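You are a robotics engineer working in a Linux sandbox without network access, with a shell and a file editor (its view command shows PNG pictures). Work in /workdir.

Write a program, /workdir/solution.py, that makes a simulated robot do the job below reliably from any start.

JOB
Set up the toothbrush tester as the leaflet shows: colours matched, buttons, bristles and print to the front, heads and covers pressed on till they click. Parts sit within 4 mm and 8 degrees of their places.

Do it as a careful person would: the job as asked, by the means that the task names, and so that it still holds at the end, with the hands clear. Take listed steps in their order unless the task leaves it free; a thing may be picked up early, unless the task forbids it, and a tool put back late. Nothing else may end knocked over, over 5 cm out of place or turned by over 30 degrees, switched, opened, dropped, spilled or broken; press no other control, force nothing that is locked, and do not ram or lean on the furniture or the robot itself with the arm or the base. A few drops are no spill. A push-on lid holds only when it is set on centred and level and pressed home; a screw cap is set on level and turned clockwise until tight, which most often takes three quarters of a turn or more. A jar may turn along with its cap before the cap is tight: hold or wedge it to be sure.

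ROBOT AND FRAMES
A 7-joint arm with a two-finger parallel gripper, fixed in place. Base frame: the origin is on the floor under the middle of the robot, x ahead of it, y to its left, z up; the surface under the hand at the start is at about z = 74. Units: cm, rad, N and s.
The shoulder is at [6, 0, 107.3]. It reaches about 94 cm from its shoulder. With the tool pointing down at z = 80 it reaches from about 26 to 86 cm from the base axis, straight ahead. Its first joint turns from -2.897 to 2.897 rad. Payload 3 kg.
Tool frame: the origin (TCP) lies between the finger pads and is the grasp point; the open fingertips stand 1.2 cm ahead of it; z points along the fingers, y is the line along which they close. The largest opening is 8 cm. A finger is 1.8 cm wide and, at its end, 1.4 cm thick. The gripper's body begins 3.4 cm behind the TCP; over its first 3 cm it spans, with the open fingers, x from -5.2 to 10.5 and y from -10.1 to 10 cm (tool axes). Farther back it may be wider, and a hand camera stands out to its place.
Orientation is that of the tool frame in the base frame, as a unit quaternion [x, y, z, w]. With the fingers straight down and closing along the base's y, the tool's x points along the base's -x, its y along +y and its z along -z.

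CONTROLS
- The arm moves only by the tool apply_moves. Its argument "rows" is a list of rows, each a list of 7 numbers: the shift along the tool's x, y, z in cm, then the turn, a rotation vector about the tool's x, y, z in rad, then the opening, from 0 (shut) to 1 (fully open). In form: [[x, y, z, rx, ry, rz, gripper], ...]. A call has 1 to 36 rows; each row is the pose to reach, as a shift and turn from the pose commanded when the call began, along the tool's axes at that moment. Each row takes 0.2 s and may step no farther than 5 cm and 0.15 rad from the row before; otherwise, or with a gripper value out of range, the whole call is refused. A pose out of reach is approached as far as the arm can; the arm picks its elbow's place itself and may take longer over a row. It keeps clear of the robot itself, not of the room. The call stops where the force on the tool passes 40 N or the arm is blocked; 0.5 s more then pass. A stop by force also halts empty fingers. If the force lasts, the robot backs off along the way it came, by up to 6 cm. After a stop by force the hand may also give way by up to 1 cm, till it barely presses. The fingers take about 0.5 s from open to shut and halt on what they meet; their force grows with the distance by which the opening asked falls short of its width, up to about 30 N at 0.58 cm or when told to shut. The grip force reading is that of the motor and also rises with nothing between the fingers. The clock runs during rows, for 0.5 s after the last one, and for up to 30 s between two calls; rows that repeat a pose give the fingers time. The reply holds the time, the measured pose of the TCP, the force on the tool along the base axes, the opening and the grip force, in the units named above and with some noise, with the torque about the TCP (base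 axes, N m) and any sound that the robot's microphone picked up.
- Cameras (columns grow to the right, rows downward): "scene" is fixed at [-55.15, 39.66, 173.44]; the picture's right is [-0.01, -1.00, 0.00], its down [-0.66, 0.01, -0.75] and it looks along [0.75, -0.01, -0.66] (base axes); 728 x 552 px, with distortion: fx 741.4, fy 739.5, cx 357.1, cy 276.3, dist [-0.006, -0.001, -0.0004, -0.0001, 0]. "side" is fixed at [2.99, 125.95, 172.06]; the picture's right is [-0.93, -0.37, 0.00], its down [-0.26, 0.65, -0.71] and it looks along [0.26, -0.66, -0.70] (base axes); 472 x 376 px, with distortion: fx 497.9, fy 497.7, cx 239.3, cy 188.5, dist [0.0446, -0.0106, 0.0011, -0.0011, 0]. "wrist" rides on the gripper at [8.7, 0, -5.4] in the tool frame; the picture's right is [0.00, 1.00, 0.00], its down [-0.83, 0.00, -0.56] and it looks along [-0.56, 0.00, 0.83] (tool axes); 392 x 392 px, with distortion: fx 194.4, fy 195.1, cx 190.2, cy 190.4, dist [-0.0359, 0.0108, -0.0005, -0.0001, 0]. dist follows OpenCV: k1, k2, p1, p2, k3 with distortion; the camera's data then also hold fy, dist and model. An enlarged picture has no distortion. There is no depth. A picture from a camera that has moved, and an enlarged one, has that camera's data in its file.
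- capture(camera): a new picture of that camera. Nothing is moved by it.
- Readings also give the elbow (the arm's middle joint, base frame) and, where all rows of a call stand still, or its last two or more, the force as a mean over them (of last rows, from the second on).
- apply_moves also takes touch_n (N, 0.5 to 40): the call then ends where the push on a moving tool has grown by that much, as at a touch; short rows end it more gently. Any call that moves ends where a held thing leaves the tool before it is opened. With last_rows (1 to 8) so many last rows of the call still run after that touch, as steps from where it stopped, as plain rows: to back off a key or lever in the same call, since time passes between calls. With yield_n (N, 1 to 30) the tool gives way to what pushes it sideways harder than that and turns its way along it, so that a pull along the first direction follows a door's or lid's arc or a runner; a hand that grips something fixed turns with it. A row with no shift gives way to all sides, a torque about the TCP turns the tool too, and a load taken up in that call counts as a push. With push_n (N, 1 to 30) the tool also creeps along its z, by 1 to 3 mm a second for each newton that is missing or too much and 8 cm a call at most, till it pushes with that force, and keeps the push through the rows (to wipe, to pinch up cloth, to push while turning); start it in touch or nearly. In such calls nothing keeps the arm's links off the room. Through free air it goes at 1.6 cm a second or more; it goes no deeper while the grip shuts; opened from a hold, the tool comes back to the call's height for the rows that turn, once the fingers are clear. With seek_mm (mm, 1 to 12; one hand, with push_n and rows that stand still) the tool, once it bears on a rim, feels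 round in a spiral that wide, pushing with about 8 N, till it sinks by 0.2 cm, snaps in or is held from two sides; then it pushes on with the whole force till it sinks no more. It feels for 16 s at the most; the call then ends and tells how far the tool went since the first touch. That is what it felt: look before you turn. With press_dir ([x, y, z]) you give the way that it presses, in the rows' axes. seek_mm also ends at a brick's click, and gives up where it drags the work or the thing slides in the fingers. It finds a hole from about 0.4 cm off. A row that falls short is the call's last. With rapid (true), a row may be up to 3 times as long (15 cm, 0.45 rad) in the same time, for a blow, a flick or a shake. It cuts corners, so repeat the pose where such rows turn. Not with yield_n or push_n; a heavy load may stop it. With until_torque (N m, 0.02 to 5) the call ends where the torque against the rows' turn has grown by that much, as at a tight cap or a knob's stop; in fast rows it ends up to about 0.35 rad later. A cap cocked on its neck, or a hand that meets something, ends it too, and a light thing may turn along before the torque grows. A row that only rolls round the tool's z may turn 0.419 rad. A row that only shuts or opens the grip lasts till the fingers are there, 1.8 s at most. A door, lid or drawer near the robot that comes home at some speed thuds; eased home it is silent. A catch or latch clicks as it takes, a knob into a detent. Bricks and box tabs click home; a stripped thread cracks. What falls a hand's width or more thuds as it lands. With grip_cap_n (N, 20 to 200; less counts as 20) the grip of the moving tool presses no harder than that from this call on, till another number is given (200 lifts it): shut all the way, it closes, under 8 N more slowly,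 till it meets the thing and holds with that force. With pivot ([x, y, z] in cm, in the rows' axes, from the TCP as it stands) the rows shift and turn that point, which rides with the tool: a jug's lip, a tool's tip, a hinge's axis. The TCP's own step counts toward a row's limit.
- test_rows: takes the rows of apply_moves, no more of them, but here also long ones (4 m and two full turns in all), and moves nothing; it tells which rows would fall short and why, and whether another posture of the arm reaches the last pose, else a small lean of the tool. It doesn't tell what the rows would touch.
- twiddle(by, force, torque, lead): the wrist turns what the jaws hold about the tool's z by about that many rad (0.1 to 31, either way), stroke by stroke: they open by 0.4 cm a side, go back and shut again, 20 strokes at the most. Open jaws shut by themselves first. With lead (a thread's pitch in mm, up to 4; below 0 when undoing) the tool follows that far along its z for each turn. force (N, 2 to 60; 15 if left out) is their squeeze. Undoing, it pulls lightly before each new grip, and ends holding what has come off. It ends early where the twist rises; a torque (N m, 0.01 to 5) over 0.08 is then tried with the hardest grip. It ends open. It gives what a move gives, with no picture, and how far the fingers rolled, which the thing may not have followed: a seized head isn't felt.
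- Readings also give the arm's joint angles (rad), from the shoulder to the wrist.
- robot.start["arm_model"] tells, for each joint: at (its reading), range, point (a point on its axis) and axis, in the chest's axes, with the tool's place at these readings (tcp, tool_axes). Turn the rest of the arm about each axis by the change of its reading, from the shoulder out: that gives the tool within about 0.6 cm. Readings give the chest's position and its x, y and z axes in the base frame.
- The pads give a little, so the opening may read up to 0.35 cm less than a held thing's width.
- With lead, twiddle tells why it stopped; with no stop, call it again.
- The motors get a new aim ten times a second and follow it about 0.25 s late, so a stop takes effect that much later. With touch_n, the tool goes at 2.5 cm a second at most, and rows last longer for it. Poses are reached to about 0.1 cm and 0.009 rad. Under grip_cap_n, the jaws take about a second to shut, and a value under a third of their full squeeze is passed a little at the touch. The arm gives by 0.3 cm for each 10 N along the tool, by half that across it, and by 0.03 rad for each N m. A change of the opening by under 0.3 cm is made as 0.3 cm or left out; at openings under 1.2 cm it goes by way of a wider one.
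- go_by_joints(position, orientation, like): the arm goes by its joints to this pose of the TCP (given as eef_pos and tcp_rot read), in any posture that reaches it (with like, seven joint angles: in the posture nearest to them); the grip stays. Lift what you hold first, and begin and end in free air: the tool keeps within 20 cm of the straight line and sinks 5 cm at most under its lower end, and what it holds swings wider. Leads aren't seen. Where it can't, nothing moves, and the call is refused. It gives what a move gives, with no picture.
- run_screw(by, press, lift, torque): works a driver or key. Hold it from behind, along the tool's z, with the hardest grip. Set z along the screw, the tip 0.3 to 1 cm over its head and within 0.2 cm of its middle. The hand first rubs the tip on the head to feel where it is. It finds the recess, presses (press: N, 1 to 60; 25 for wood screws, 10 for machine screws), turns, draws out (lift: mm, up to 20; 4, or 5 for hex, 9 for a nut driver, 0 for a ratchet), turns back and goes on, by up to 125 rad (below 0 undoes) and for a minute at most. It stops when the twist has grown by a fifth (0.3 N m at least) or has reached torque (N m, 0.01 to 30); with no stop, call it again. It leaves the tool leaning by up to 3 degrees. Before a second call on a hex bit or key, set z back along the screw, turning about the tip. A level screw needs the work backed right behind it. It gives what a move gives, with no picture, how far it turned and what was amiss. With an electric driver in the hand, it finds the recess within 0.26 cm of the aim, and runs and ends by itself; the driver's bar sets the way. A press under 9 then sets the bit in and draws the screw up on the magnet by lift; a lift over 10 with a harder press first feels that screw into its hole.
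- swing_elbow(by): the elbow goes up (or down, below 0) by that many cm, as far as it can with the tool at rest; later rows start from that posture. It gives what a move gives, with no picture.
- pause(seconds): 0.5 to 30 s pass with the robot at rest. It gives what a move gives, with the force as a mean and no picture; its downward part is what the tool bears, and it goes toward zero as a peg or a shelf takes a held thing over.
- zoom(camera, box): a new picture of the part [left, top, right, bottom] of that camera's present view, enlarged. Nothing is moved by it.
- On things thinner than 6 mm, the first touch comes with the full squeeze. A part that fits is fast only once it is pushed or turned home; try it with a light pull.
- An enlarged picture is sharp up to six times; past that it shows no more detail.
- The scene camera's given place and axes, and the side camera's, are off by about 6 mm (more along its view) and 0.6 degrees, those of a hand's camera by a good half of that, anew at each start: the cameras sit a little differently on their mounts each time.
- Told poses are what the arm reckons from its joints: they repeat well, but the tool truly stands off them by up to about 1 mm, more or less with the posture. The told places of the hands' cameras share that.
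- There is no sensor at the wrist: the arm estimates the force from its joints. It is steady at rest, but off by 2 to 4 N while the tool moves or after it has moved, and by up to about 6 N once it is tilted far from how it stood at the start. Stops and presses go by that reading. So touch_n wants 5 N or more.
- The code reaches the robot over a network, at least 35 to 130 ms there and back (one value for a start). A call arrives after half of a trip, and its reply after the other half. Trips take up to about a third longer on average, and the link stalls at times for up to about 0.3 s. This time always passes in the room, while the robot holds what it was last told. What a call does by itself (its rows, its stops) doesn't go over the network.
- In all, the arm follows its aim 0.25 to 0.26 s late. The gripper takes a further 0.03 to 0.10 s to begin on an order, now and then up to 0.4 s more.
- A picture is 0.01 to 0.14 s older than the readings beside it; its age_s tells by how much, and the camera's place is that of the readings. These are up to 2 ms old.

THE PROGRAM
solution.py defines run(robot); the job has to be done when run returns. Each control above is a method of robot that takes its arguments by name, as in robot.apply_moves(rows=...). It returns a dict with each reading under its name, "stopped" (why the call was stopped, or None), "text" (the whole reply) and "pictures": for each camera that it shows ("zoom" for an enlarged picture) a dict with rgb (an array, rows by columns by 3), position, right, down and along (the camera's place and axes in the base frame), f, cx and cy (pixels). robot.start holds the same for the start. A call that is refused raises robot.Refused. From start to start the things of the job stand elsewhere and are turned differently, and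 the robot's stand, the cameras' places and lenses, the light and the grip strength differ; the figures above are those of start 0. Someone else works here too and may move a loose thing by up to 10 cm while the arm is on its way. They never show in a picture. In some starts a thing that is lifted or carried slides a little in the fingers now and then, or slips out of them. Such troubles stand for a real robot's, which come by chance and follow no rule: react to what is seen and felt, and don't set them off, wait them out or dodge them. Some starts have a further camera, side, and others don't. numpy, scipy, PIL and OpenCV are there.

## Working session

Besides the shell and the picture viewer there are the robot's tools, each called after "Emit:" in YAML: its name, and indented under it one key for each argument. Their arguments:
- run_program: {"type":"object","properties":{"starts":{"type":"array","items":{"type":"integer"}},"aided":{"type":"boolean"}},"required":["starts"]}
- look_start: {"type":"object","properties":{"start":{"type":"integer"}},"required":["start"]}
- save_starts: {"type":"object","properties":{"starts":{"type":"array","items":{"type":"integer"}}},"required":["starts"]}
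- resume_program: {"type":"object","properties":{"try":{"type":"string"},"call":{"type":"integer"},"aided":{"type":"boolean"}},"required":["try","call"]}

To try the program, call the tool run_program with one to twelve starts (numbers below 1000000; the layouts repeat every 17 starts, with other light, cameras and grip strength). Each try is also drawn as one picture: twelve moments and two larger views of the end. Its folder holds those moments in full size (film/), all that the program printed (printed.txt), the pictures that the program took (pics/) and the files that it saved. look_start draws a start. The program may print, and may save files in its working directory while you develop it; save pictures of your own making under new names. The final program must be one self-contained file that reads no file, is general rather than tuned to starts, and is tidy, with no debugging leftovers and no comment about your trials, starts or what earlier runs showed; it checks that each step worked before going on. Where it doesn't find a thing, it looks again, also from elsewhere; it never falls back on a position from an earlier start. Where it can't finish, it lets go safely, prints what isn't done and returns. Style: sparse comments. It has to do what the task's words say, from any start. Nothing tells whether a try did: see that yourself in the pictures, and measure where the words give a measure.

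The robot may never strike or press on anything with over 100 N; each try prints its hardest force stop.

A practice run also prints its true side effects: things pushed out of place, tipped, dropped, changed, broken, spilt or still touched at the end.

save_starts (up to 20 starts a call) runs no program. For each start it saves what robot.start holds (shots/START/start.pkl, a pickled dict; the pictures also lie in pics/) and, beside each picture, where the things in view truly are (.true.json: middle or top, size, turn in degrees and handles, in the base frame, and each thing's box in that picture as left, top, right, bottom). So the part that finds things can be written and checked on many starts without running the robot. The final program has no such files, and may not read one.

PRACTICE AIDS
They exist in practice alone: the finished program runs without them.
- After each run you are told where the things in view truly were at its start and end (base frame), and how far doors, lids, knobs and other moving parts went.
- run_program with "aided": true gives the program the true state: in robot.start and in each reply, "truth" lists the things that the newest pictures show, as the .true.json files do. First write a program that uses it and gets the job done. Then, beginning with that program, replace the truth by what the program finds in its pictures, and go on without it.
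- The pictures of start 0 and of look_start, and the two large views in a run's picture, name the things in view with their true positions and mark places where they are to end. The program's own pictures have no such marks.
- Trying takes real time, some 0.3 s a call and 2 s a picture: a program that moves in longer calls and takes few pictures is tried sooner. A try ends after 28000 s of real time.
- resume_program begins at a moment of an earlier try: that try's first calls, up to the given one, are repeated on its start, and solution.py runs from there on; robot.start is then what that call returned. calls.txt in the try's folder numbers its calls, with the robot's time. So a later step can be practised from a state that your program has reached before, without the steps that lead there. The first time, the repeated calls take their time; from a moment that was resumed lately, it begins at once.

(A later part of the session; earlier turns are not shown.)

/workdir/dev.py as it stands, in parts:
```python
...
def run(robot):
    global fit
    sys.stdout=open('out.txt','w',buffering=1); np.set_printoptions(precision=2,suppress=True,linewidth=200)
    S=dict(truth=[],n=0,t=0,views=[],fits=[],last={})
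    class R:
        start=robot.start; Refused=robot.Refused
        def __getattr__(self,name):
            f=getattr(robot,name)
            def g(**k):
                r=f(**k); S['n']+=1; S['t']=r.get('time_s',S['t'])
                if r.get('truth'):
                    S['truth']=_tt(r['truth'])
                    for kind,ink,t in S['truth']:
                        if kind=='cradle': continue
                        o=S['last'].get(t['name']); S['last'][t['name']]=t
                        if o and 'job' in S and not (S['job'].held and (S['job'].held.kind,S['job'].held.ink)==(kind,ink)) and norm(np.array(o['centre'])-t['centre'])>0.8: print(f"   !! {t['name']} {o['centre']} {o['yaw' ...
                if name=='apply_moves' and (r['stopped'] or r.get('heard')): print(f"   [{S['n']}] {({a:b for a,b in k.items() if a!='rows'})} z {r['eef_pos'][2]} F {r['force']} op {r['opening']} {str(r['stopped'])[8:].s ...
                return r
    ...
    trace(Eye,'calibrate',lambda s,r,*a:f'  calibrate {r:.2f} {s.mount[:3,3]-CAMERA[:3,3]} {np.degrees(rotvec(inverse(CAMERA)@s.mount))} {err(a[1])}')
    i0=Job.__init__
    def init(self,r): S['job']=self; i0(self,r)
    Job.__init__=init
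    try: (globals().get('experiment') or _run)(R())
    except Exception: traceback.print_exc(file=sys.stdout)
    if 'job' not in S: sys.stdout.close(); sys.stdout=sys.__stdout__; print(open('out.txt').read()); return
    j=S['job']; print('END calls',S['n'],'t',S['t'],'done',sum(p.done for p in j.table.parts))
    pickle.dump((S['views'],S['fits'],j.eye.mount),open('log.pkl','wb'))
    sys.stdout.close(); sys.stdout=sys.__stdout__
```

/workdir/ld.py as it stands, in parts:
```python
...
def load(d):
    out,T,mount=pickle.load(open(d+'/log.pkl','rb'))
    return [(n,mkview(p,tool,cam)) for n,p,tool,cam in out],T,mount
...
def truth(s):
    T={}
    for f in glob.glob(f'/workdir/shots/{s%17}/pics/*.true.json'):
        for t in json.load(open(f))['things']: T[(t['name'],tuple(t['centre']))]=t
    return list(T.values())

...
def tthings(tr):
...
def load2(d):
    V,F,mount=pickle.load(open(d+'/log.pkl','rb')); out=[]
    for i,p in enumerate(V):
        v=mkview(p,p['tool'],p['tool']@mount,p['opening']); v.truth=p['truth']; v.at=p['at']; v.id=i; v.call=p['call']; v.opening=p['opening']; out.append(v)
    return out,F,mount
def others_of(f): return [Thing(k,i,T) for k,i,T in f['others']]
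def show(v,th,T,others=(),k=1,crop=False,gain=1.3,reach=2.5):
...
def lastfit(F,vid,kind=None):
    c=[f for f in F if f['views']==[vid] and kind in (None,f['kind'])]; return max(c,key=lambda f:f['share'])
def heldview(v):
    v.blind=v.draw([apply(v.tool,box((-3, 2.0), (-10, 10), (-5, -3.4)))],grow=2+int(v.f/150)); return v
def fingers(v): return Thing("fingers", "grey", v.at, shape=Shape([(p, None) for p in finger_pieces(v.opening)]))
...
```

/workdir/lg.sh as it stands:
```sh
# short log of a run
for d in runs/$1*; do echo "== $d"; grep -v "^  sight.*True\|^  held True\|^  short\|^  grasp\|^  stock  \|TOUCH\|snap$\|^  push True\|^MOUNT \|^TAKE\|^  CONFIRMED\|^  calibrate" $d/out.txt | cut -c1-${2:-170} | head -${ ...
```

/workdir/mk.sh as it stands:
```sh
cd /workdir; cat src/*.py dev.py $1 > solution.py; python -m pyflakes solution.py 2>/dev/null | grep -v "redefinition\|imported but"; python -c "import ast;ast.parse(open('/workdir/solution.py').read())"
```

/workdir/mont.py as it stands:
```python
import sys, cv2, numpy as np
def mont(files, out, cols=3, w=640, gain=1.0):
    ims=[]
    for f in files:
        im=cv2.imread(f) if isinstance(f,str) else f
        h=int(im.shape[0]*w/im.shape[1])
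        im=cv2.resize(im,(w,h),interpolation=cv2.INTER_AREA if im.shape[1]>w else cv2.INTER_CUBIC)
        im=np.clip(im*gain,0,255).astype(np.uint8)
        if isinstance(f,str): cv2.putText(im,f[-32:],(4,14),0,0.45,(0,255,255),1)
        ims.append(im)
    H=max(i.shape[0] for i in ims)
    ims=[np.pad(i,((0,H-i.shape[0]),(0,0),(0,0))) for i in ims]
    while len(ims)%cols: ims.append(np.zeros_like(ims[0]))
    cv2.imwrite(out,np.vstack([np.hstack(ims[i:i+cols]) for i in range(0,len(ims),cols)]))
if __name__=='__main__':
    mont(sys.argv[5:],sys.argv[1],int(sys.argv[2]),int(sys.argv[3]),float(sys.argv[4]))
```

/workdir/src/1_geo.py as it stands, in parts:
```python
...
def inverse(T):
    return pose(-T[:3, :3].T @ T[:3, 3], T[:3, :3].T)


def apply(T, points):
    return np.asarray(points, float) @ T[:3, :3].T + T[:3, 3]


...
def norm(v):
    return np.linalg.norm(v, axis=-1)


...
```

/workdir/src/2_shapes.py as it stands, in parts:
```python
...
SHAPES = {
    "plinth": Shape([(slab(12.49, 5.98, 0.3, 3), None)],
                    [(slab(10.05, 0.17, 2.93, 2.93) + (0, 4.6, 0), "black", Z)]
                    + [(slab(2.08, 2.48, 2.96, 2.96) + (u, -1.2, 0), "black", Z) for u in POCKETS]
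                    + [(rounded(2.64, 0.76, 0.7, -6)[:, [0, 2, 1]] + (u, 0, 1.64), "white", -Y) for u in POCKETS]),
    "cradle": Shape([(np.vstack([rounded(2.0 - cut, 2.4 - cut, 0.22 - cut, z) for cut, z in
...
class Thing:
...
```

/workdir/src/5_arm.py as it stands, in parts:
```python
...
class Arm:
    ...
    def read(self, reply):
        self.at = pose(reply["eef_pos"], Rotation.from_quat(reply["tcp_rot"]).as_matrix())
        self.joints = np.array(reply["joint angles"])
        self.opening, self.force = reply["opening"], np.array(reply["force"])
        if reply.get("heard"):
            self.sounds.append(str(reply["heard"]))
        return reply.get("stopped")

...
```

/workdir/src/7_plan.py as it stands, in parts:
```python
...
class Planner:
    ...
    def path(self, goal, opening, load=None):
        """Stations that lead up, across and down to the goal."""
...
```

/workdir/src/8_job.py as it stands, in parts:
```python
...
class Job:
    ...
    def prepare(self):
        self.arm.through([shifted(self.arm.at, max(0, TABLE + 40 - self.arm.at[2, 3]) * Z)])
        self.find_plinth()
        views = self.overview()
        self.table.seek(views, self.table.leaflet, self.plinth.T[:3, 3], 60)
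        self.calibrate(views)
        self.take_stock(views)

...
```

```bash
cd /workdir; sh lg.sh 017 150 14; python - <<'E'
from ld import *
for s in (0,):
    for t in truth(s): print(t)
E
```

```text
== runs/017_start102
there is no way to bring the pink cover to its place; looking again
  stock pink cover err [-0.42  0.53  0.05] yaw -29.1 tilt 0.0/0 share 0.98 v89
there is no way to bring the pink cover to its place; looking again
  stock pink cover err [-0.39  0.55  0.05] yaw -29.8 tilt 0.0/0 share 0.98 v94
there is no way to bring the pink cover to its place; looking again
  stock pink cover err [-0.46  0.51  0.05] yaw -29.5 tilt 0.0/0 share 0.97 v99
there is no way to bring the pink cover to its place; looking again
  stock pink cover err [-0.34  0.52  0.05] yaw -29.4 tilt 0.0/0 share 0.98 v104
there is no way to bring the pink cover to its place; looking again
  stock pink cover err [-0.41  0.57  0.05] yaw -30.3 tilt 0.0/0 share 0.98 v109
there is no way to bring the pink cover to its place; looking again
  stock pink cover err [-0.41  0.57  0.05] yaw -29.4 tilt 0.0/0 share 0.97 v114
there is no way to bring the pink cover to its place; looking again
  stock pink cover err [-0.44  0.51  0.05] yaw -29.1 tilt 0.0/0 share 0.97 v119
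== runs/017_start103
there is no way to bring the black handle; looking again
  stock pink cover err [ 3.32 16.67  0.05] yaw -13.4 tilt 0.0/0 share 1.00 v57
there is no way to bring the pink cover to its place; looking again
  examined err [ 0.01 -0.1   0.  ] yaw -0.1 tilt 0.2/0 share 0.99 v117
   [322] {'touch_n': 9} z 91.68 F [1.6, 1.5, -0.2] op 2.26 in row 7: the arm was blocked (forearm on something outside) 
the hand met something at the card; looking again
  examined err [ 0.02 -0.1  -0.01] yaw -0.1 tilt 0.2/0 share 0.98 v125
   [343] {'touch_n': 9} z 91.93 F [0.1, 1.2, 0.8] op 2.26 in row 7: the arm was blocked (forearm on something outside) 
the hand met something at the card; looking again
  examined err [ 0.   -0.11  0.01] yaw -0.1 tilt 0.2/0 share 0.98 v133
   !! pink toothbrush handle [39.1, 46.2, 85.9] -45.0 -> [39.3, 45.3, 86.0] -45.0 tilt 7
   !! teal brush head [33.5, 51.7, 95.0] -44.0 -> [31.8, 52.0, 95.0] -45.0 tilt 6
   !! teal head cover [33.3, 51.5, 97.6] -44.0 -> [31.4, 52.0, 97.7] -45.0 tilt 6
   !! pink brush head [39.0, 46.2, 95.0] -46.0 -> [39.5, 44.1, 95.0] -45.0 tilt 7
== runs/017_start104
   [249] {} z 80.91 F [-0.7, 0.3, -1.7] op 0.0 in row 8: the held thing left the tool 
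the pink cover slipped out; looking again
  examined err [ 0.08 -0.02  0.12] yaw 4.7 tilt 90.2/90 up [-0.01  1.   -0.  ] share 0.97 v95
there is no way to bring the pink cover to its place; looking again
  examined err [ 0.11 -0.01  0.1 ] yaw 4.6 tilt 90.2/90 up [-0.  1. -0.] share 0.93 v103
there is no way to bring the pink cover to its place; looking again
  examined err [ 0.1  -0.01  0.12] yaw 4.5 tilt 90.8/90 up [-0.    1.   -0.01] share 0.96 v111
there is no way to bring the pink cover to its place; looking again
  examined err [0.09 0.   0.12] yaw 4.7 tilt 90.1/90 up [-0.  1. -0.] share 0.95 v119
there is no way to bring the pink cover to its place; looking again
  examined err [ 0.08 -0.04  0.13] yaw 4.6 tilt 90.0/90 up [ 0.01  1.   -0.  ] share 0.89 v127
there is no way to bring the pink cover to its place; looking again
the arm was stopped on its way
  examined err [ 0.08 -0.03  0.09] yaw 4.9 tilt 89.9/90 up [-0.  1.  0.] share 0.97 v132
== runs/017_start106
  examined err [ 0.05 -0.05 -0.02] yaw -0.5 tilt 0.1/0 share 1.00 v105
MOUNT_CARD card call 305 t 526.5
the card does not sit in its place; looking again
  stock card err [ 0.45  0.42 -0.8 ] yaw 0.1 tilt 0.0/2 share 1.00 v118
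  examined err [ 0.33  0.5  -0.8 ] yaw 0.1 tilt 0.1/2 share 0.58 v120
  sight card False err [ 0.33  0.5  -0.8 ] yaw 0.1 tilt 0.1/2 share 0.36 v121
the card is not where it seemed to be; looking again
  examined err [ 0.33  0.5  -0.8 ] yaw 0.1 tilt 0.1/2 share 0.55 v128
  sight card False err [ 0.33  0.5  -0.8 ] yaw 0.1 tilt 0.1/2 share 0.40 v129
the card is not where it seemed to be; looking again
  stock card err [ 0.62  0.24 -0.8 ] yaw 0.1 tilt 0.0/2 share 1.00 v134
  examined err [ 0.35  0.54 -0.79] yaw -179.8 tilt 0.1/2 share 0.77 v136
there is no way to the card; looking again
  examined err [ 0.34  0.49 -0.8 ] yaw 0.1 tilt 0.1/2 share 0.56 v143
== runs/017_start107
   [35] {} z 84.34 F [1.9, -0.1, 0.0] op 0.0 in row 6: the held thing left the tool 
the cradle slipped out; looking again
  stock pink cover err [-0.98 13.18  0.05] yaw -25.0 tilt 0.0/0 share 0.99 v18
  examined err [-0.04  0.03 -1.  ] yaw 0.7 tilt 179.1/0 up [-0.    0.01 -1.  ] share 1.00 v21
SET_DOWN cradle call 59 t 139.4
  examined err [-0.06 -0.04  0.03] yaw -0.4 tilt 1.0/0 up [-0.02 -0.    1.  ] share 1.00 v27
there is no way to bring the pink cover to its place; looking again
   !! pink head cover [59.7, 15.2, 75.0] -20.0 -> [57.6, 19.9, 75.0] -25.0 tilt 0
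the fingers did not close on the pink cover; looking again
  examined err [0.02 0.04 0.02] yaw 0.2 tilt 0.0/0 share 0.99 v134
SET_DOWN card call 381 t 702.4
the arm was stopped on its way; looking again
SET_DOWN card call 393 t 725.4
REGRIP card call 397 t 739.6
== runs/017_start108
there is no way to the black handle; looking again
  examined err [-0.02 -0.07 -0.04] yaw 0.2 tilt 0.1/0 share 1.00 v113
SET_DOWN card call 313 t 524.6
REGRIP card call 318 t 540.4
MOUNT_CARD card call 324 t 555.2
there is no way to bring the card; looking again
  stock card err [-1.81 -1.9  -2.12] yaw -0.2 tilt 37.4/37 share 1.00 v121
MOUNT_CARD card call 334 t 574.4
the card did not find the slot; looking again
  stock card err [-2.02 -2.12 -2.05] yaw 0.4 tilt 37.2/39 share 1.00 v136
MOUNT_CARD card call 373 t 691.8
the card did not find the slot; looking again
   [408] {} z 124.21 F [-2.3, 1.5, 1.7] op 0.0 in row 9: the held thing left the tool thud
the card slipped out
{'name': 'brush cradle', 'centre': [19.9, 72.7, 75.6], 'size': [4.0, 4.8, 3.2], 'yaw': 100.0, 'tilt': 0, 'foot_top_z': [74.0, 77.2], 'box': [131, 410, 159, 444]}
{'name': 'teal toothbrush handle', 'centre': [16.9, 53.7, 82.0], 'size': [2.7, 2.7, 14.8], 'yaw': -41.0, 'tilt': 0, 'foot_top_z': [74.6, 89.4], 'box': [244, 380, 267, 441]}
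{'name': 'brush cradle', 'centre': [27.2, 28.5, 75.6], 'size': [4.0, 4.8, 3.2], 'yaw': -135.0, 'tilt': 0, 'foot_top_z': [74.0, 77.2], 'box': [393, 369, 428, 404]}
{'name': 'pink toothbrush handle', 'centre': [21.6, 49.6, 82.0], 'size': [2.7, 2.7, 14.8], 'yaw': -41.0, 'tilt': 0, 'foot_top_z': [74.6, 89.4], 'box': [273, 356, 294, 416]}
{'name': 'brush cradle', 'centre': [14.1, 39.4, 75.6], 'size': [4.0, 4.8, 3.2], 'yaw': -120.0, 'tilt': 0, 'foot_top_z': [74.0, 77.2], 'box': [331, 432, 366, 471]}
{'name': 'black toothbrush handle', 'centre': [12.2, 57.8, 82.0], 'size': [2.7, 2.7, 14.8], 'yaw': -41.0, 'tilt': 0, 'foot_top_z': [74.6, 89.4], 'box': [214, 405, 239, 467]}
{'name': 'back card', 'centre': [68.6, 30.7, 81.4], 'size': [20.0, 0.3, 14.0], 'yaw': -39.0, 'tilt': 0, 'foot_top_z': [74.4, 88.4], 'box': [356, 183, 413, 257]}
{'name': 'teal brush head', 'centre': [58.0, 12.2, 78.7], 'size': [1.4, 1.6, 6.9], 'yaw': -44.0, 'tilt': 0, 'foot_top_z': [75.2, 82.1], 'box': [475, 240, 487, 270]}
{'name': 'teal head cover', 'centre': [49.8, 9.8, 75.0], 'size': [1.9, 1.9, 2.1], 'yaw': 73.0, 'tilt': 0, 'foot_top_z': [74.0, 76.1], 'box': [491, 289, 503, 303]}
{'name': 'pink brush head', 'centre': [50.0, 19.8, 78.7], 'size': [1.4, 1.6, 6.9], 'yaw': -44.0, 'tilt': 0, 'foot_top_z': [75.2, 82.1], 'box': [442, 266, 453, 297]}
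{'name': 'pink head cover', 'centre': [62.7, 8.3, 75.0], 'size': [1.9, 1.9, 2.1], 'yaw': -60.0, 'tilt': 0, 'foot_top_z': [74.0, 76.1], 'box': [488, 247, 500, 261]}
{'name': 'black brush head', 'centre': [54.0, 16.0, 78.7], 'size': [1.4, 1.6, 6.9], 'yaw': -44.0, 'tilt': 0, 'foot_top_z': [75.2, 82.1], 'box': [459, 253, 471, 283]}
{'name': 'black head cover', 'centre': [36.6, 16.0, 75.0], 'size': [1.9, 1.9, 2.1], 'yaw': -72.0, 'tilt': 0, 'foot_top_z': [74.0, 76.1], 'box': [469, 338, 482, 353]}
{'name': 'head holder', 'centre': [54.1, 16.1, 75.3], 'size': [17.0, 5.0, 2.6], 'yaw': -44.0, 'tilt': 0, 'foot_top_z': [74.0, 76.6], 'box': [425, 256, 497, 313]}
{'name': 'tester plinth', 'centre': [40.0, 40.0, 75.5], 'size': [25.0, 12.0, 3.0], 'yaw': -45.0, 'tilt': 0, 'foot_top_z': [74.0, 77.0], 'box': [271, 280, 412, 393]}
{'name': 'poster holder', 'centre': [68.6, 30.7, 75.3], 'size': [22.5, 6.0, 2.6], 'yaw': -39.0, 'tilt': 0, 'foot_top_z': [74.0, 76.6], 'box': [341, 206, 426, 275]}
```

View /workdir/start0/pics/000_scene.png

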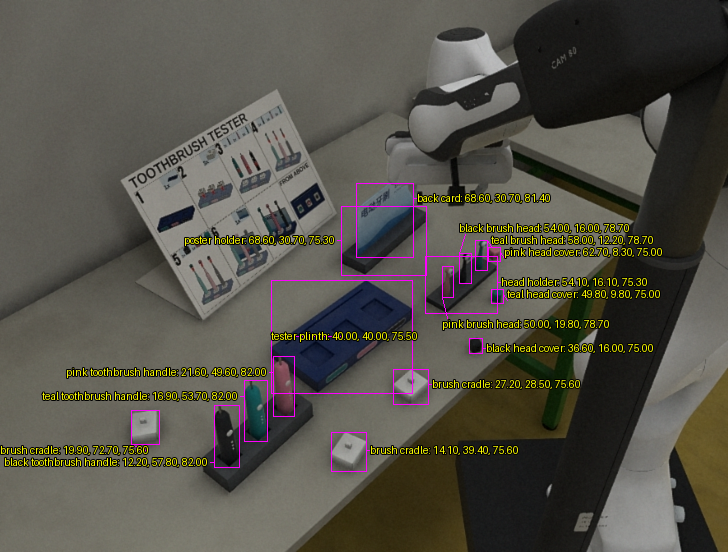

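```bash
cd /workdir; grep -h "held True" runs/017*/out.txt runs/016*/out.txt | python -c "
import sys,re,numpy as np
n=0
for l in sys.stdin:
    m=re.findall(r'\[([^\]]*)\]',l); a=np.array(m[0].split(),float); b=np.array(m[1].split(),float); n+=1
    if np.linalg.norm(a)>.25 or np.linalg.norm(b)>3: print(l.strip()[:150])
print(n)" | awk 'NR%2==0' | head -30; grep -A14 "TAKE card" runs/017_start106/out.txt | head -24 | cut -c1-170; cat mont.py; head -5 runs/017_start106/calls.txt
```

```text
held True op 0.3 slip [11.88 -0.02 13.52] [  0.02 -48.7   -0.04] err [-2.14 -2.15 -2.35] yaw 0.4 tilt 37.4/37 share 0.89 v148
held True op 0.3 slip [11.88 -0.03 13.52] [  0.07 -48.71   0.01] err [-2.74  2.72  0.5 ] yaw 0.1 tilt 7.4/7 share 0.90 v151
held True op 0.3 slip [ 9.8  -0.08 15.07] [ -0.04 -57.08  -0.23] err [-2.26  2.13 -0.64] yaw 0.4 tilt 0.2/7 share 0.99 v155
held True op 0.3 slip [ 9.81 -0.04 15.06] [ -0.08 -57.08  -0.21] err [-1.09 -1.11 -2.67] yaw 0.4 tilt 45.7/38 share 0.99 v163
held True op 0.3 slip [ 9.81 -0.08 15.06] [ -0.04 -57.08  -0.23] err [-2.26  2.2  -0.28] yaw 0.1 tilt 7.6/15 share 0.99 v166
held True op 0.3 slip [ 9.81 -0.05 15.06] [ -0.13 -57.07  -0.17] err [-2.32  2.17 -0.4 ] yaw 0.1 tilt 7.5/15 share 0.98 v170
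held True op 0.3 slip [ 9.81 -0.08 15.06] [ -0.05 -57.05  -0.27] err [-1.02 -0.99 -2.72] yaw 0.5 tilt 45.6/37 share 1.00 v178
held True op 0.3 slip [ 9.82 -0.06 15.06] [ -0.06 -57.04  -0.2 ] err [-2.22  2.14 -0.52] yaw 0.2 tilt 7.3/16 share 0.98 v181
held True op 0.3 slip [ 9.82 -0.17 15.05] [  0.08 -57.02  -0.46] err [-2.13  2.1  -0.61] yaw 0.3 tilt 7.3/16 share 0.98 v185
held True op 0.3 slip [ 9.83 -0.09 15.05] [  0.02 -57.    -0.29] err [-0.82 -0.86 -2.77] yaw 0.8 tilt 45.8/36 share 1.00 v193
held True op 0.3 slip [ 9.83 -0.1  15.05] [ -0.03 -56.98  -0.29] err [-2.18  2.15 -0.71] yaw 0.1 tilt 7.6/17 share 0.98 v196
held True op 0.3 slip [ 9.84 -0.11 15.04] [ -0.03 -56.96  -0.32] err [-2.12  2.   -0.84] yaw 0.1 tilt 7.5/18 share 0.96 v200
held True op 3.91 slip [0.02 0.07 0.24] [-0.02 -0.57 -0.18] err [-0.01 -0.01  0.  ] yaw 0.1 tilt 0.3/0 share 0.96 v31
held True op 0.34 slip [-0.1   0.07  2.71] [ 0.07  0.58 -0.42] err [ 0.17  0.14 -0.15] yaw 0.9 tilt 0.9/0 share 1.00 v40
held True op 0.34 slip [0.02 0.06 2.66] [0.15 0.01 4.11] err [ 0.08  0.08 -0.05] yaw 0.6 tilt 0.5/1 share 0.99 v43
held True op 0.3 slip [11.88  0.03 13.52] [  0.05 -48.7   -0.02] err [ 0.04 -3.25 -0.03] yaw -0.5 tilt 0.3/0 share 0.86 v117
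held True op 0.3 slip [11.88  0.   13.53] [  0.1  -48.71  -0.11] err [-2.23  2.32  0.38] yaw 0.0 tilt 7.4/7 share 0.92 v123
held True op 0.3 slip [11.88  0.03 13.53] [  0.07 -48.72  -0.04] err [-2.33  2.3   0.47] yaw 0.1 tilt 7.5/6 share 0.90 v127
held True op 0.3 slip [11.87  0.04 13.53] [  0.06 -48.73  -0.03] err [-2.4   2.37  0.49] yaw -0.2 tilt 7.5/6 share 0.89 v131
held True op 0.3 slip [11.87  0.03 13.54] [  0.07 -48.75  -0.04] err [-2.28  2.45  0.56] yaw 0.0 tilt 7.4/6 share 0.89 v138
held True op 0.3 slip [11.87  0.03 13.54] [  0.07 -48.77  -0.04] err [-2.37  2.34  0.58] yaw 0.1 tilt 7.7/6 share 0.88 v142
held True op 0.3 slip [11.86  0.03 13.55] [  0.07 -48.78  -0.03] err [-2.39  2.41  0.66] yaw -0.4 tilt 8.0/6 share 0.88 v146
TAKE card call 293 t 499.4
  examined err [ 0.05 -0.05 -0.02] yaw -0.5 tilt 0.1/0 share 1.00 v105
  sight card True err [ 0.05 -0.17 -0.02] yaw -0.5 tilt 0.1/0 share 0.99 v106
  grasp [ 9.  0. 13.] yaw 0 lean 0.85 opening 0.29 share 1.00 v106
  held True op 0.29 slip [0.   0.03 0.  ] [ 0.02 -0.    0.02] err [ 0.11 -0.18 -0.03] yaw 0.2 tilt 0.3/0 share 1.00 v107
MOUNT_CARD card call 305 t 526.5
  held True op 0.29 slip [0.   0.04 0.01] [0.02 0.   0.03] err [ 0.13 -0.08 -0.03] yaw 0.2 tilt 7.2/7 share 0.98 v108
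  sight plinth True err [ 0.07 -0.04  0.12] yaw -0.1 tilt 0.0/0 share 0.95 v109
  held True op 0.29 slip [0.01 0.04 0.01] [0.03 0.   0.02] err [ 0.05 -0.14 -0.05] yaw -0.2 tilt 7.2/7 share 1.00 v110
  sight plinth True err [ 0.02 -0.03  0.12] yaw -0.1 tilt 0.0/0 share 0.75 v111
   [319] {'touch_n': 7} z 88.18 F [0.6, 3.7, 1.1] op 0.29 in row 11: TOUCH 
the card does not sit in its place; looking again
  stock card err [ 0.45  0.42 -0.8 ] yaw 0.1 tilt 0.0/2 share 1.00 v118
TAKE card call 337 t 581.2
  examined err [ 0.33  0.5  -0.8 ] yaw 0.1 tilt 0.1/2 share 0.58 v120
  sight card False err [ 0.33  0.5  -0.8 ] yaw 0.1 tilt 0.1/2 share 0.36 v121
the card is not where it seemed to be; looking again
  stock  share 1.00 v126
TAKE card call 355 t 621.9
  examined err [ 0.33  0.5  -0.8 ] yaw 0.1 tilt 0.1/2 share 0.55 v128
  sight card False err [ 0.33  0.5  -0.8 ] yaw 0.1 tilt 0.1/2 share 0.40 v129
the card is not where it seemed to be; looking again
  stock card err [ 0.62  0.24 -0.8 ] yaw 0.1 tilt 0.0/2 share 1.00 v134
TAKE card call 373 t 662.6
import sys, cv2, numpy as np
def mont(files, out, cols=3, w=640, gain=1.0):
    ims=[]
    for f in files:
        im=cv2.imread(f) if isinstance(f,str) else f
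        h=int(im.shape[0]*w/im.shape[1])
        im=cv2.resize(im,(w,h),interpolation=cv2.INTER_AREA if im.shape[1]>w else cv2.INTER_CUBIC)
        im=np.clip(im*gain,0,255).astype(np.uint8)
        if isinstance(f,str): cv2.putText(im,f[-32:],(4,14),0,0.45,(0,255,255),1)
        ims.append(im)
    H=max(i.shape[0] for i in ims)
    ims=[np.pad(i,((0,H-i.shape[0]),(0,0),(0,0))) for i in ims]
    while len(ims)%cols: ims.append(np.zeros_like(ims[0]))
    cv2.imwrite(out,np.vstack([np.hstack(ims[i:i+cols]) for i in range(0,len(ims),cols)]))
if __name__=='__main__':
    mont(sys.argv[5:],sys.argv[1],int(sys.argv[2]),int(sys.argv[3]),float(sys.argv[4]))
1 0.1 s capture
2 1.6 s apply_moves
3 4.2 s apply_moves
4 4.3 s zoom
5 10.1 s apply_moves
```

```bash
cd /workdir; cat > t.py <<'E'
from ld import *
ims=[]
for d in ('runs/017_start106','runs/017_start107','runs/017_start108','runs/017_start103'):
    V,F,m=load2(d)
    ids=sorted({f['views'][0] for f in F if f['kind']=='card' and f['frame'] is not None})
    print(d,ids)
    for i in ids[:1]+ids[-1:]:
        f=lastfit(F,i,'card'); v=heldview(V[i]); ims.append(show(v,Thing('card','sky'),f['T'],[fingers(v)]))
cv2.imwrite('v/a.png',np.vstack([np.hstack(ims[:4]),np.hstack(ims[4:8])]))
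E
python t.py
```

```text
runs/017_start106 [107, 108, 110]
runs/017_start107 [136, 141, 142, 143, 148, 149, 151, 153, 155, 157, 163, 164, 166, 168, 170, 172, 178, 179, 181, 183, 185, 187, 193, 194, 196, 198, 200, 202]
runs/017_start108 [115, 116, 117, 122, 123, 125, 127, 129, 131, 137, 138, 140, 142, 144, 146]
runs/017_start103 [135, 136, 138]
```

View /workdir/v/a.png

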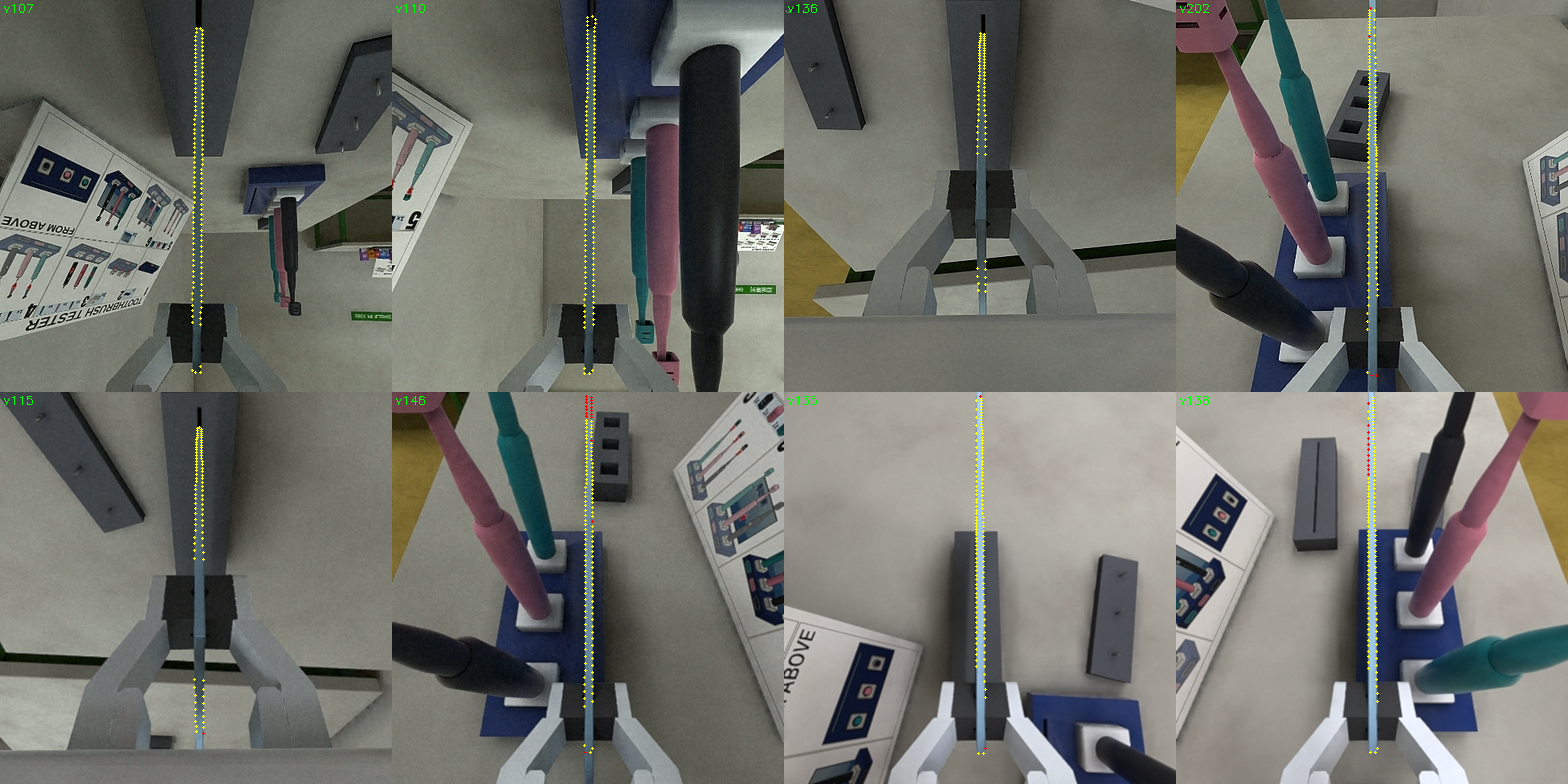

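```bash
cd /workdir; ls runs/017_start106 runs/017_start106/film | head -30; python - <<'E'
from ld import *
for s in range(17):
    st=pickle.load(open(f'shots/{s}/start.pkl','rb')); p=st['pictures']; t=[x for x in truth(s) if x['name']=='tester plinth']
    c=[x for x in truth(s) if x['name']=='back card']
    P=tthings(t)[0].T if t else None
    print(s,list(p),np.array(p['scene']['position']).round(0),p['scene']['rgb'].shape[:2],round(p['scene']['f']),t and t[0]['centre'][:2],apply(inverse(P),p['scene']['position']).round(0), c and apply(inverse(P),c[0]['centre']).round(0)[:2], c and c[0]['yaw']-t[0]['yaw'], apply(inverse(P),[6,0,0]).round(0)[:2])
E
```

```text
runs/017_start106:
calls.txt
film
film.png
log.pkl
out.txt
pics
printed.txt
solution.py

runs/017_start106/film:
00_0s.png
01_29s.png
02_79s.png
03_111s.png
04_164s.png
05_208s.png
06_293s.png
07_365s.png
08_503s.png
09_622s.png
10_811s.png
11_883s.png
0 ['scene', 'wrist', 'side'] [-55.  40. 173.] (552, 728) 741 [40.0, 40.0] [-67. -68.  99.] [27. 14.] 6.0 [  4. -52.]Traceback (most recent call last):
  File "<stdin>", line 6, in <module>
  File "<string>", line 50, in inverse
TypeError: 'NoneType' object is not subscriptable
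```

```bash
cd /workdir; python - <<'E'
from ld import *
for s in range(17):
    st=pickle.load(open(f'shots/{s}/start.pkl','rb')); p=st['pictures']; t=[x for x in truth(s) if x['name']=='tester plinth']
    c=[x for x in truth(s) if x['name']=='back card']
    if not t: print(s,'no plinth',list(p),np.array(p['scene']['position']).round(0), len(truth(s))); continue
    P=tthings(t)[0].T
    print(s,len(p),np.array(p['scene']['position']).round(0),round(p['scene']['f']),t[0]['centre'][:2],'cam',apply(inverse(P),p['scene']['position']).round(0), c and apply(inverse(P),c[0]['centre']).round(0)[:2], c and c[0]['yaw']-t[0]['yaw'], 'sh',apply(inverse(P),[6,0,0]).round(0)[:2],len(tthings(truth(s))))
mont([f'shots/{s}/pics/000_scene.png' for s in (1,2,3,4,5,6,8,9,13,14,15,16)],'v/a.png',4,400,1.2)
E
```

```text
0 3 [-55.  40. 173.] 741 [40.0, 40.0] cam [-67. -68.  99.] [27. 14.] 6.0 sh [  4. -52.] 16
1 no plinth ['scene', 'wrist', 'side'] [ 50. -38. 109.] 14
2 3 [-35.  53. 137.] 693 [40.0, 32.9] cam [-68. -39.  63.] [32. 12.] 8.0 sh [ -1. -47.] 16
3 3 [-32.  65. 149.] 664 [32.9, 40.0] cam [-64. -29.  75.] [26. 10.] 27.0 sh [  9. -47.] 16
4 3 [ 56. -12. 168.] 647 [36.4, 43.5] cam [ 53. -26.  94.] [34. 11.] -7.0 sh [  9. -52.] 16
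5 3 [ 69. -26. 148.] 628 [47.0, 47.0] cam [ 67. -36.  74.] [34.  9.] -11.0 sh [  4. -62.] 15
6 no plinth ['scene', 'wrist', 'side'] [ 67. -12. 156.] 14
7 no plinth ['scene', 'wrist', 'side'] [ 66.  -9. 157.] 14
8 3 [-38.  50. 144.] 675 [40.0, 47.0] cam [-57. -53.  70.] [31.  7.] -18.0 sh [  9. -57.] 16
9 3 [ 48.  70. 177.] 741 [36.4, -36.4] cam [-83. -67. 103.] [22. 16.] -2.0 sh [ -4. -47.] 16
10 3 [-41.  65. 146.] 583 [36.4, 50.6] cam [-65. -45.  72.] [26. 10.] 0.0 sh [ 14. -57.] 16
11 3 [ 65. -25. 149.] 547 [40.0, 40.0] cam [ 64. -29.  75.] [30. 14.] 4.0 sh [  4. -52.] 14
12 3 [ 24. -56. 188.] 741 [43.5, 36.4] cam [ 52. -79. 114.] [33.  7.] 12.0 sh [ -1. -52.] 15
13 3 [-45.  55. 180.] 741 [54.1, 40.0] cam [-81. -60. 106.] [29. 10.] -28.0 sh [ -6. -62.] 16
14 3 [-36. -71. 153.] 618 [29.4, -43.5] cam [ 66. -27.  79.] [26.  7.] 9.0 sh [-14. -47.] 15
15 3 [ 90. -17. 140.] 578 [47.0, 47.0] cam [ 76. -15.  66.] [32.  6.] -9.0 sh [  4. -62.] 15
16 no plinth ['scene', 'wrist', 'side'] [ 66. -23. 152.] 14
```

View /workdir/v/a.png

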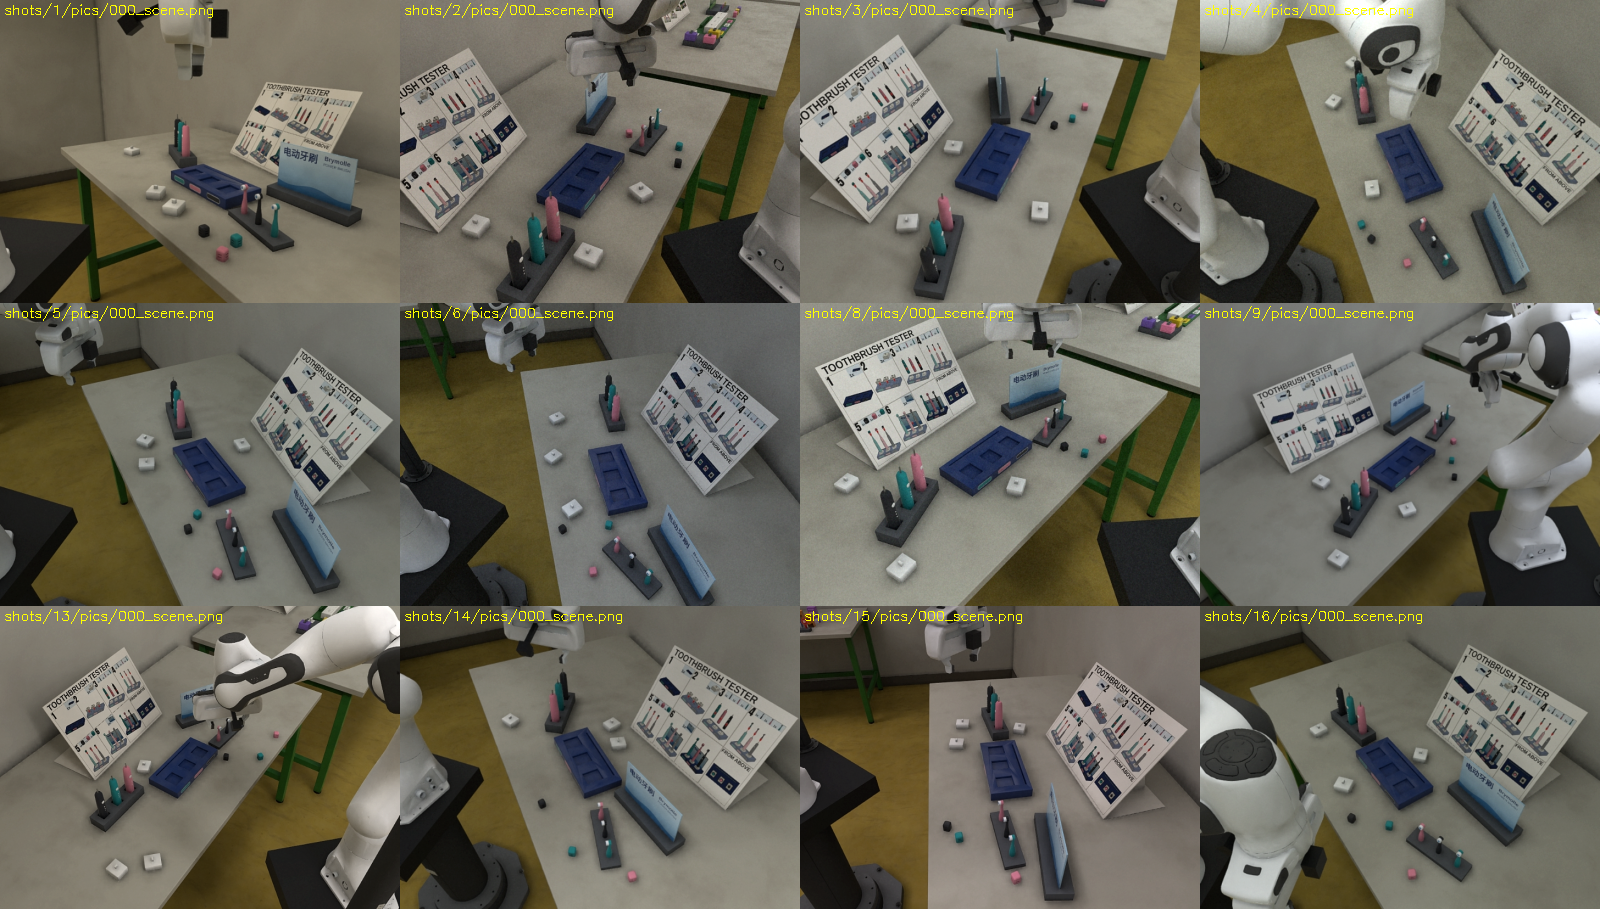

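```bash
cd /workdir; cat > t.py <<'E'
from ld import *
ims=[]
for d,last in (('runs/017_start107',18),('runs/017_start103',57)):
    V,F,m=load2(d)
    f=[f for f in F if f['kind']=='cover' and f['ink']=='pink' and f['views'][-1]==last]
    print([(x['T0'][:3,3],x['T'][:3,3],x['share']) for x in f]); f=f[-1]
    print([(k,i,T[:3,3]) for k,i,T in f['others'] if i=='pink'])
    for i in f['views'][2:]: ims.append(show(V[i],Thing('cover','pink'),f['T'],others_of(f),k=1.3))
cv2.imwrite('v/a.png',np.vstack([np.hstack(ims[:3]),np.hstack(ims[3:6])]))
E
python t.py
```

```text
[(array([58.723, 28.384, 74.   ]), array([58.754, 28.42 , 74.   ]), 0.4), (array([58.723, 28.384, 74.   ]), array([58.839, 28.078, 74.   ]), 0.44)]
[('handle', 'pink', array([32.553, 62.917, 74.6  ]))]
[(array([49.016, 31.067, 74.   ]), array([48.716, 31.093, 74.   ]), 0.2), (array([49.016, 31.067, 74.   ]), array([49.253, 31.3  , 74.   ]), 0.36)]
[('handle', 'pink', array([39.112, 46.165, 78.499]))]
```

View /workdir/v/a.png

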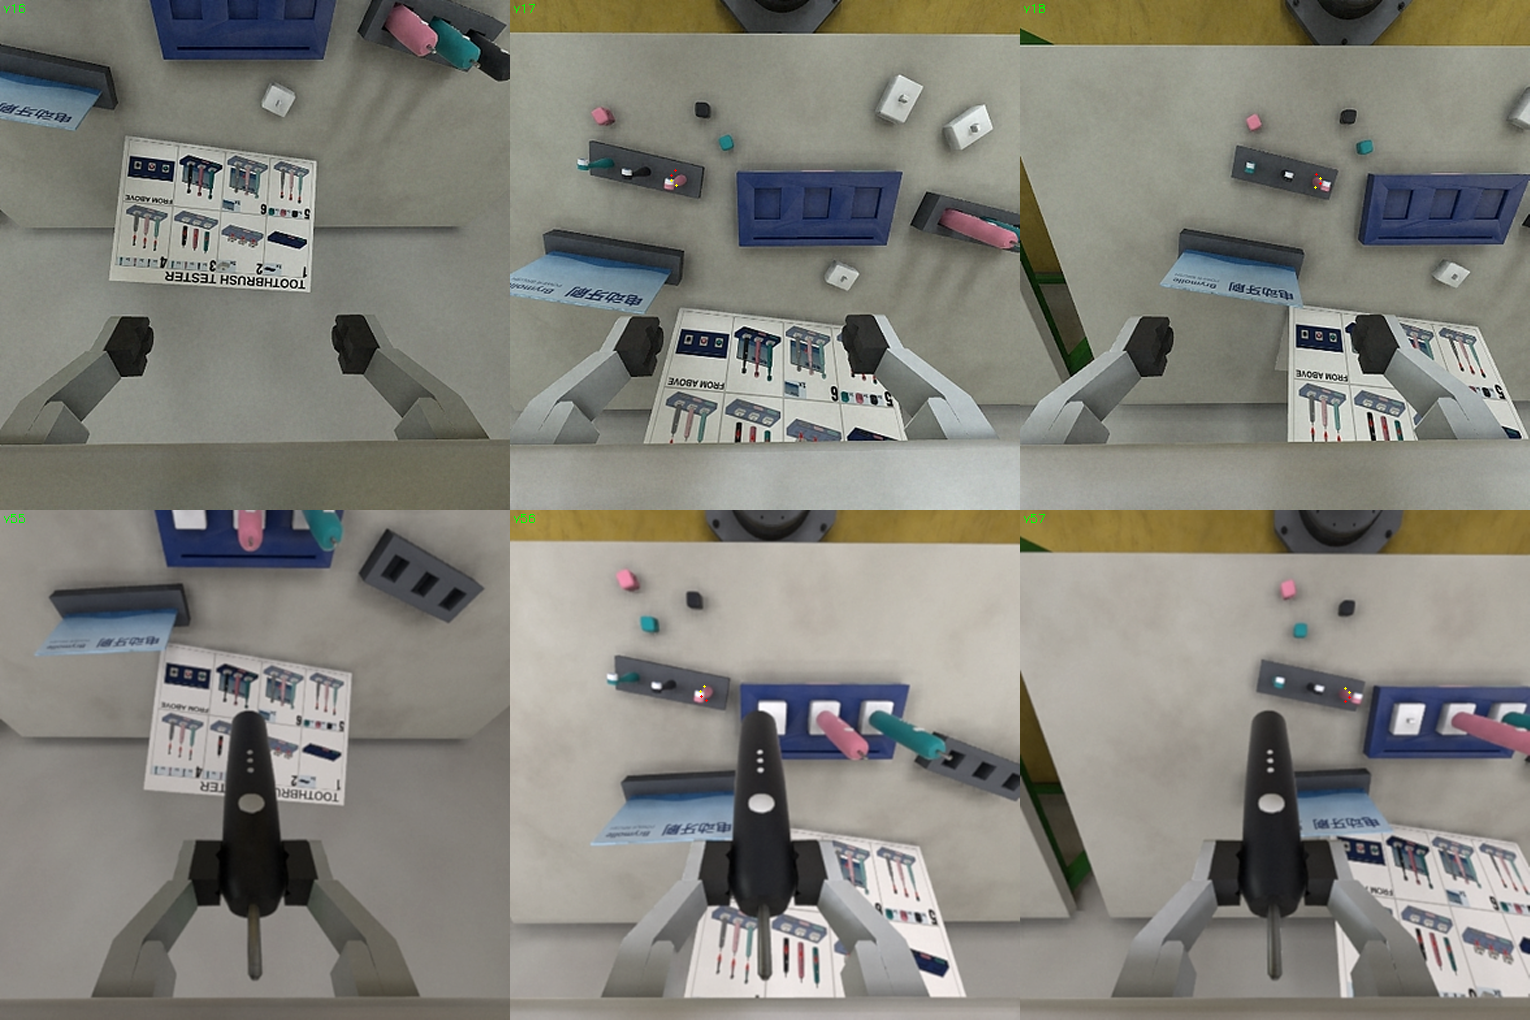

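```bash
cd /workdir; cat > x4.py <<'E'

def experiment(robot):
    allt={}
    j=Job(robot); z=robot.zoom
    j.prepare()
E
python - <<'E'
import re
s=open('/workdir/dev.py').read()
s=s.replace("S=dict(truth=[],n=0,t=0,views=[],fits=[],last={})","S=dict(truth=[],n=0,t=0,views=[],fits=[],last={},q=[])")
s=s.replace("                if r.get('truth'):","                if 'joint angles' in r and name!='zoom': S['q'].append((S['n'],r['joint angles'],r['eef_pos'],r['tcp_rot']))\n                if r.get('truth'):")
s=s.replace("    pickle.dump((S['views']","    pickle.dump(S['q'],open('q.pkl','wb'))\n    pickle.dump((S['views']")
open('/workdir/dev.py','w').write(s)
E
cp -r src src_old2; sh mk.sh x4.py; python - <<'E'
from ld import *
for s in range(17):
    t=truth(s)
    for d in glob.glob('runs/*_start*'):
        if int(d.split('start')[-1])%17!=s: continue
        if os.path.exists(d+'/truth.pkl'): t=t+pickle.load(open(d+'/truth.pkl','rb'))
        elif d>='runs/011' and os.path.exists(d+'/log.pkl'):
            V=pickle.load(open(d+'/log.pkl','rb'))[0]; t=t+[x for v in V[:12] for k,i,x in v['truth']]
    th=tthings(t); print(s,len(th),set(SHAPES)-{x.kind for x in th},end='; ')
E
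```

```text
0 18 set(); 1 18 set(); 2 18 set(); 3 18 set(); 4 18 set(); 5 18 set(); 6 18 set(); 7 14 {'handle holder', 'poster holder', 'leaflet', 'plinth'}; 8 18 set(); 9 18 set(); 10 16 {'handle holder', 'leaflet'}; 11 18 set(); 12 18 set(); 13 18 set(); 14 18 set(); 15 15 {'leaflet', 'poster holder', 'head holder'}; 16 14 {'handle holder', 'poster holder', 'leaflet', 'plinth'}; 
```

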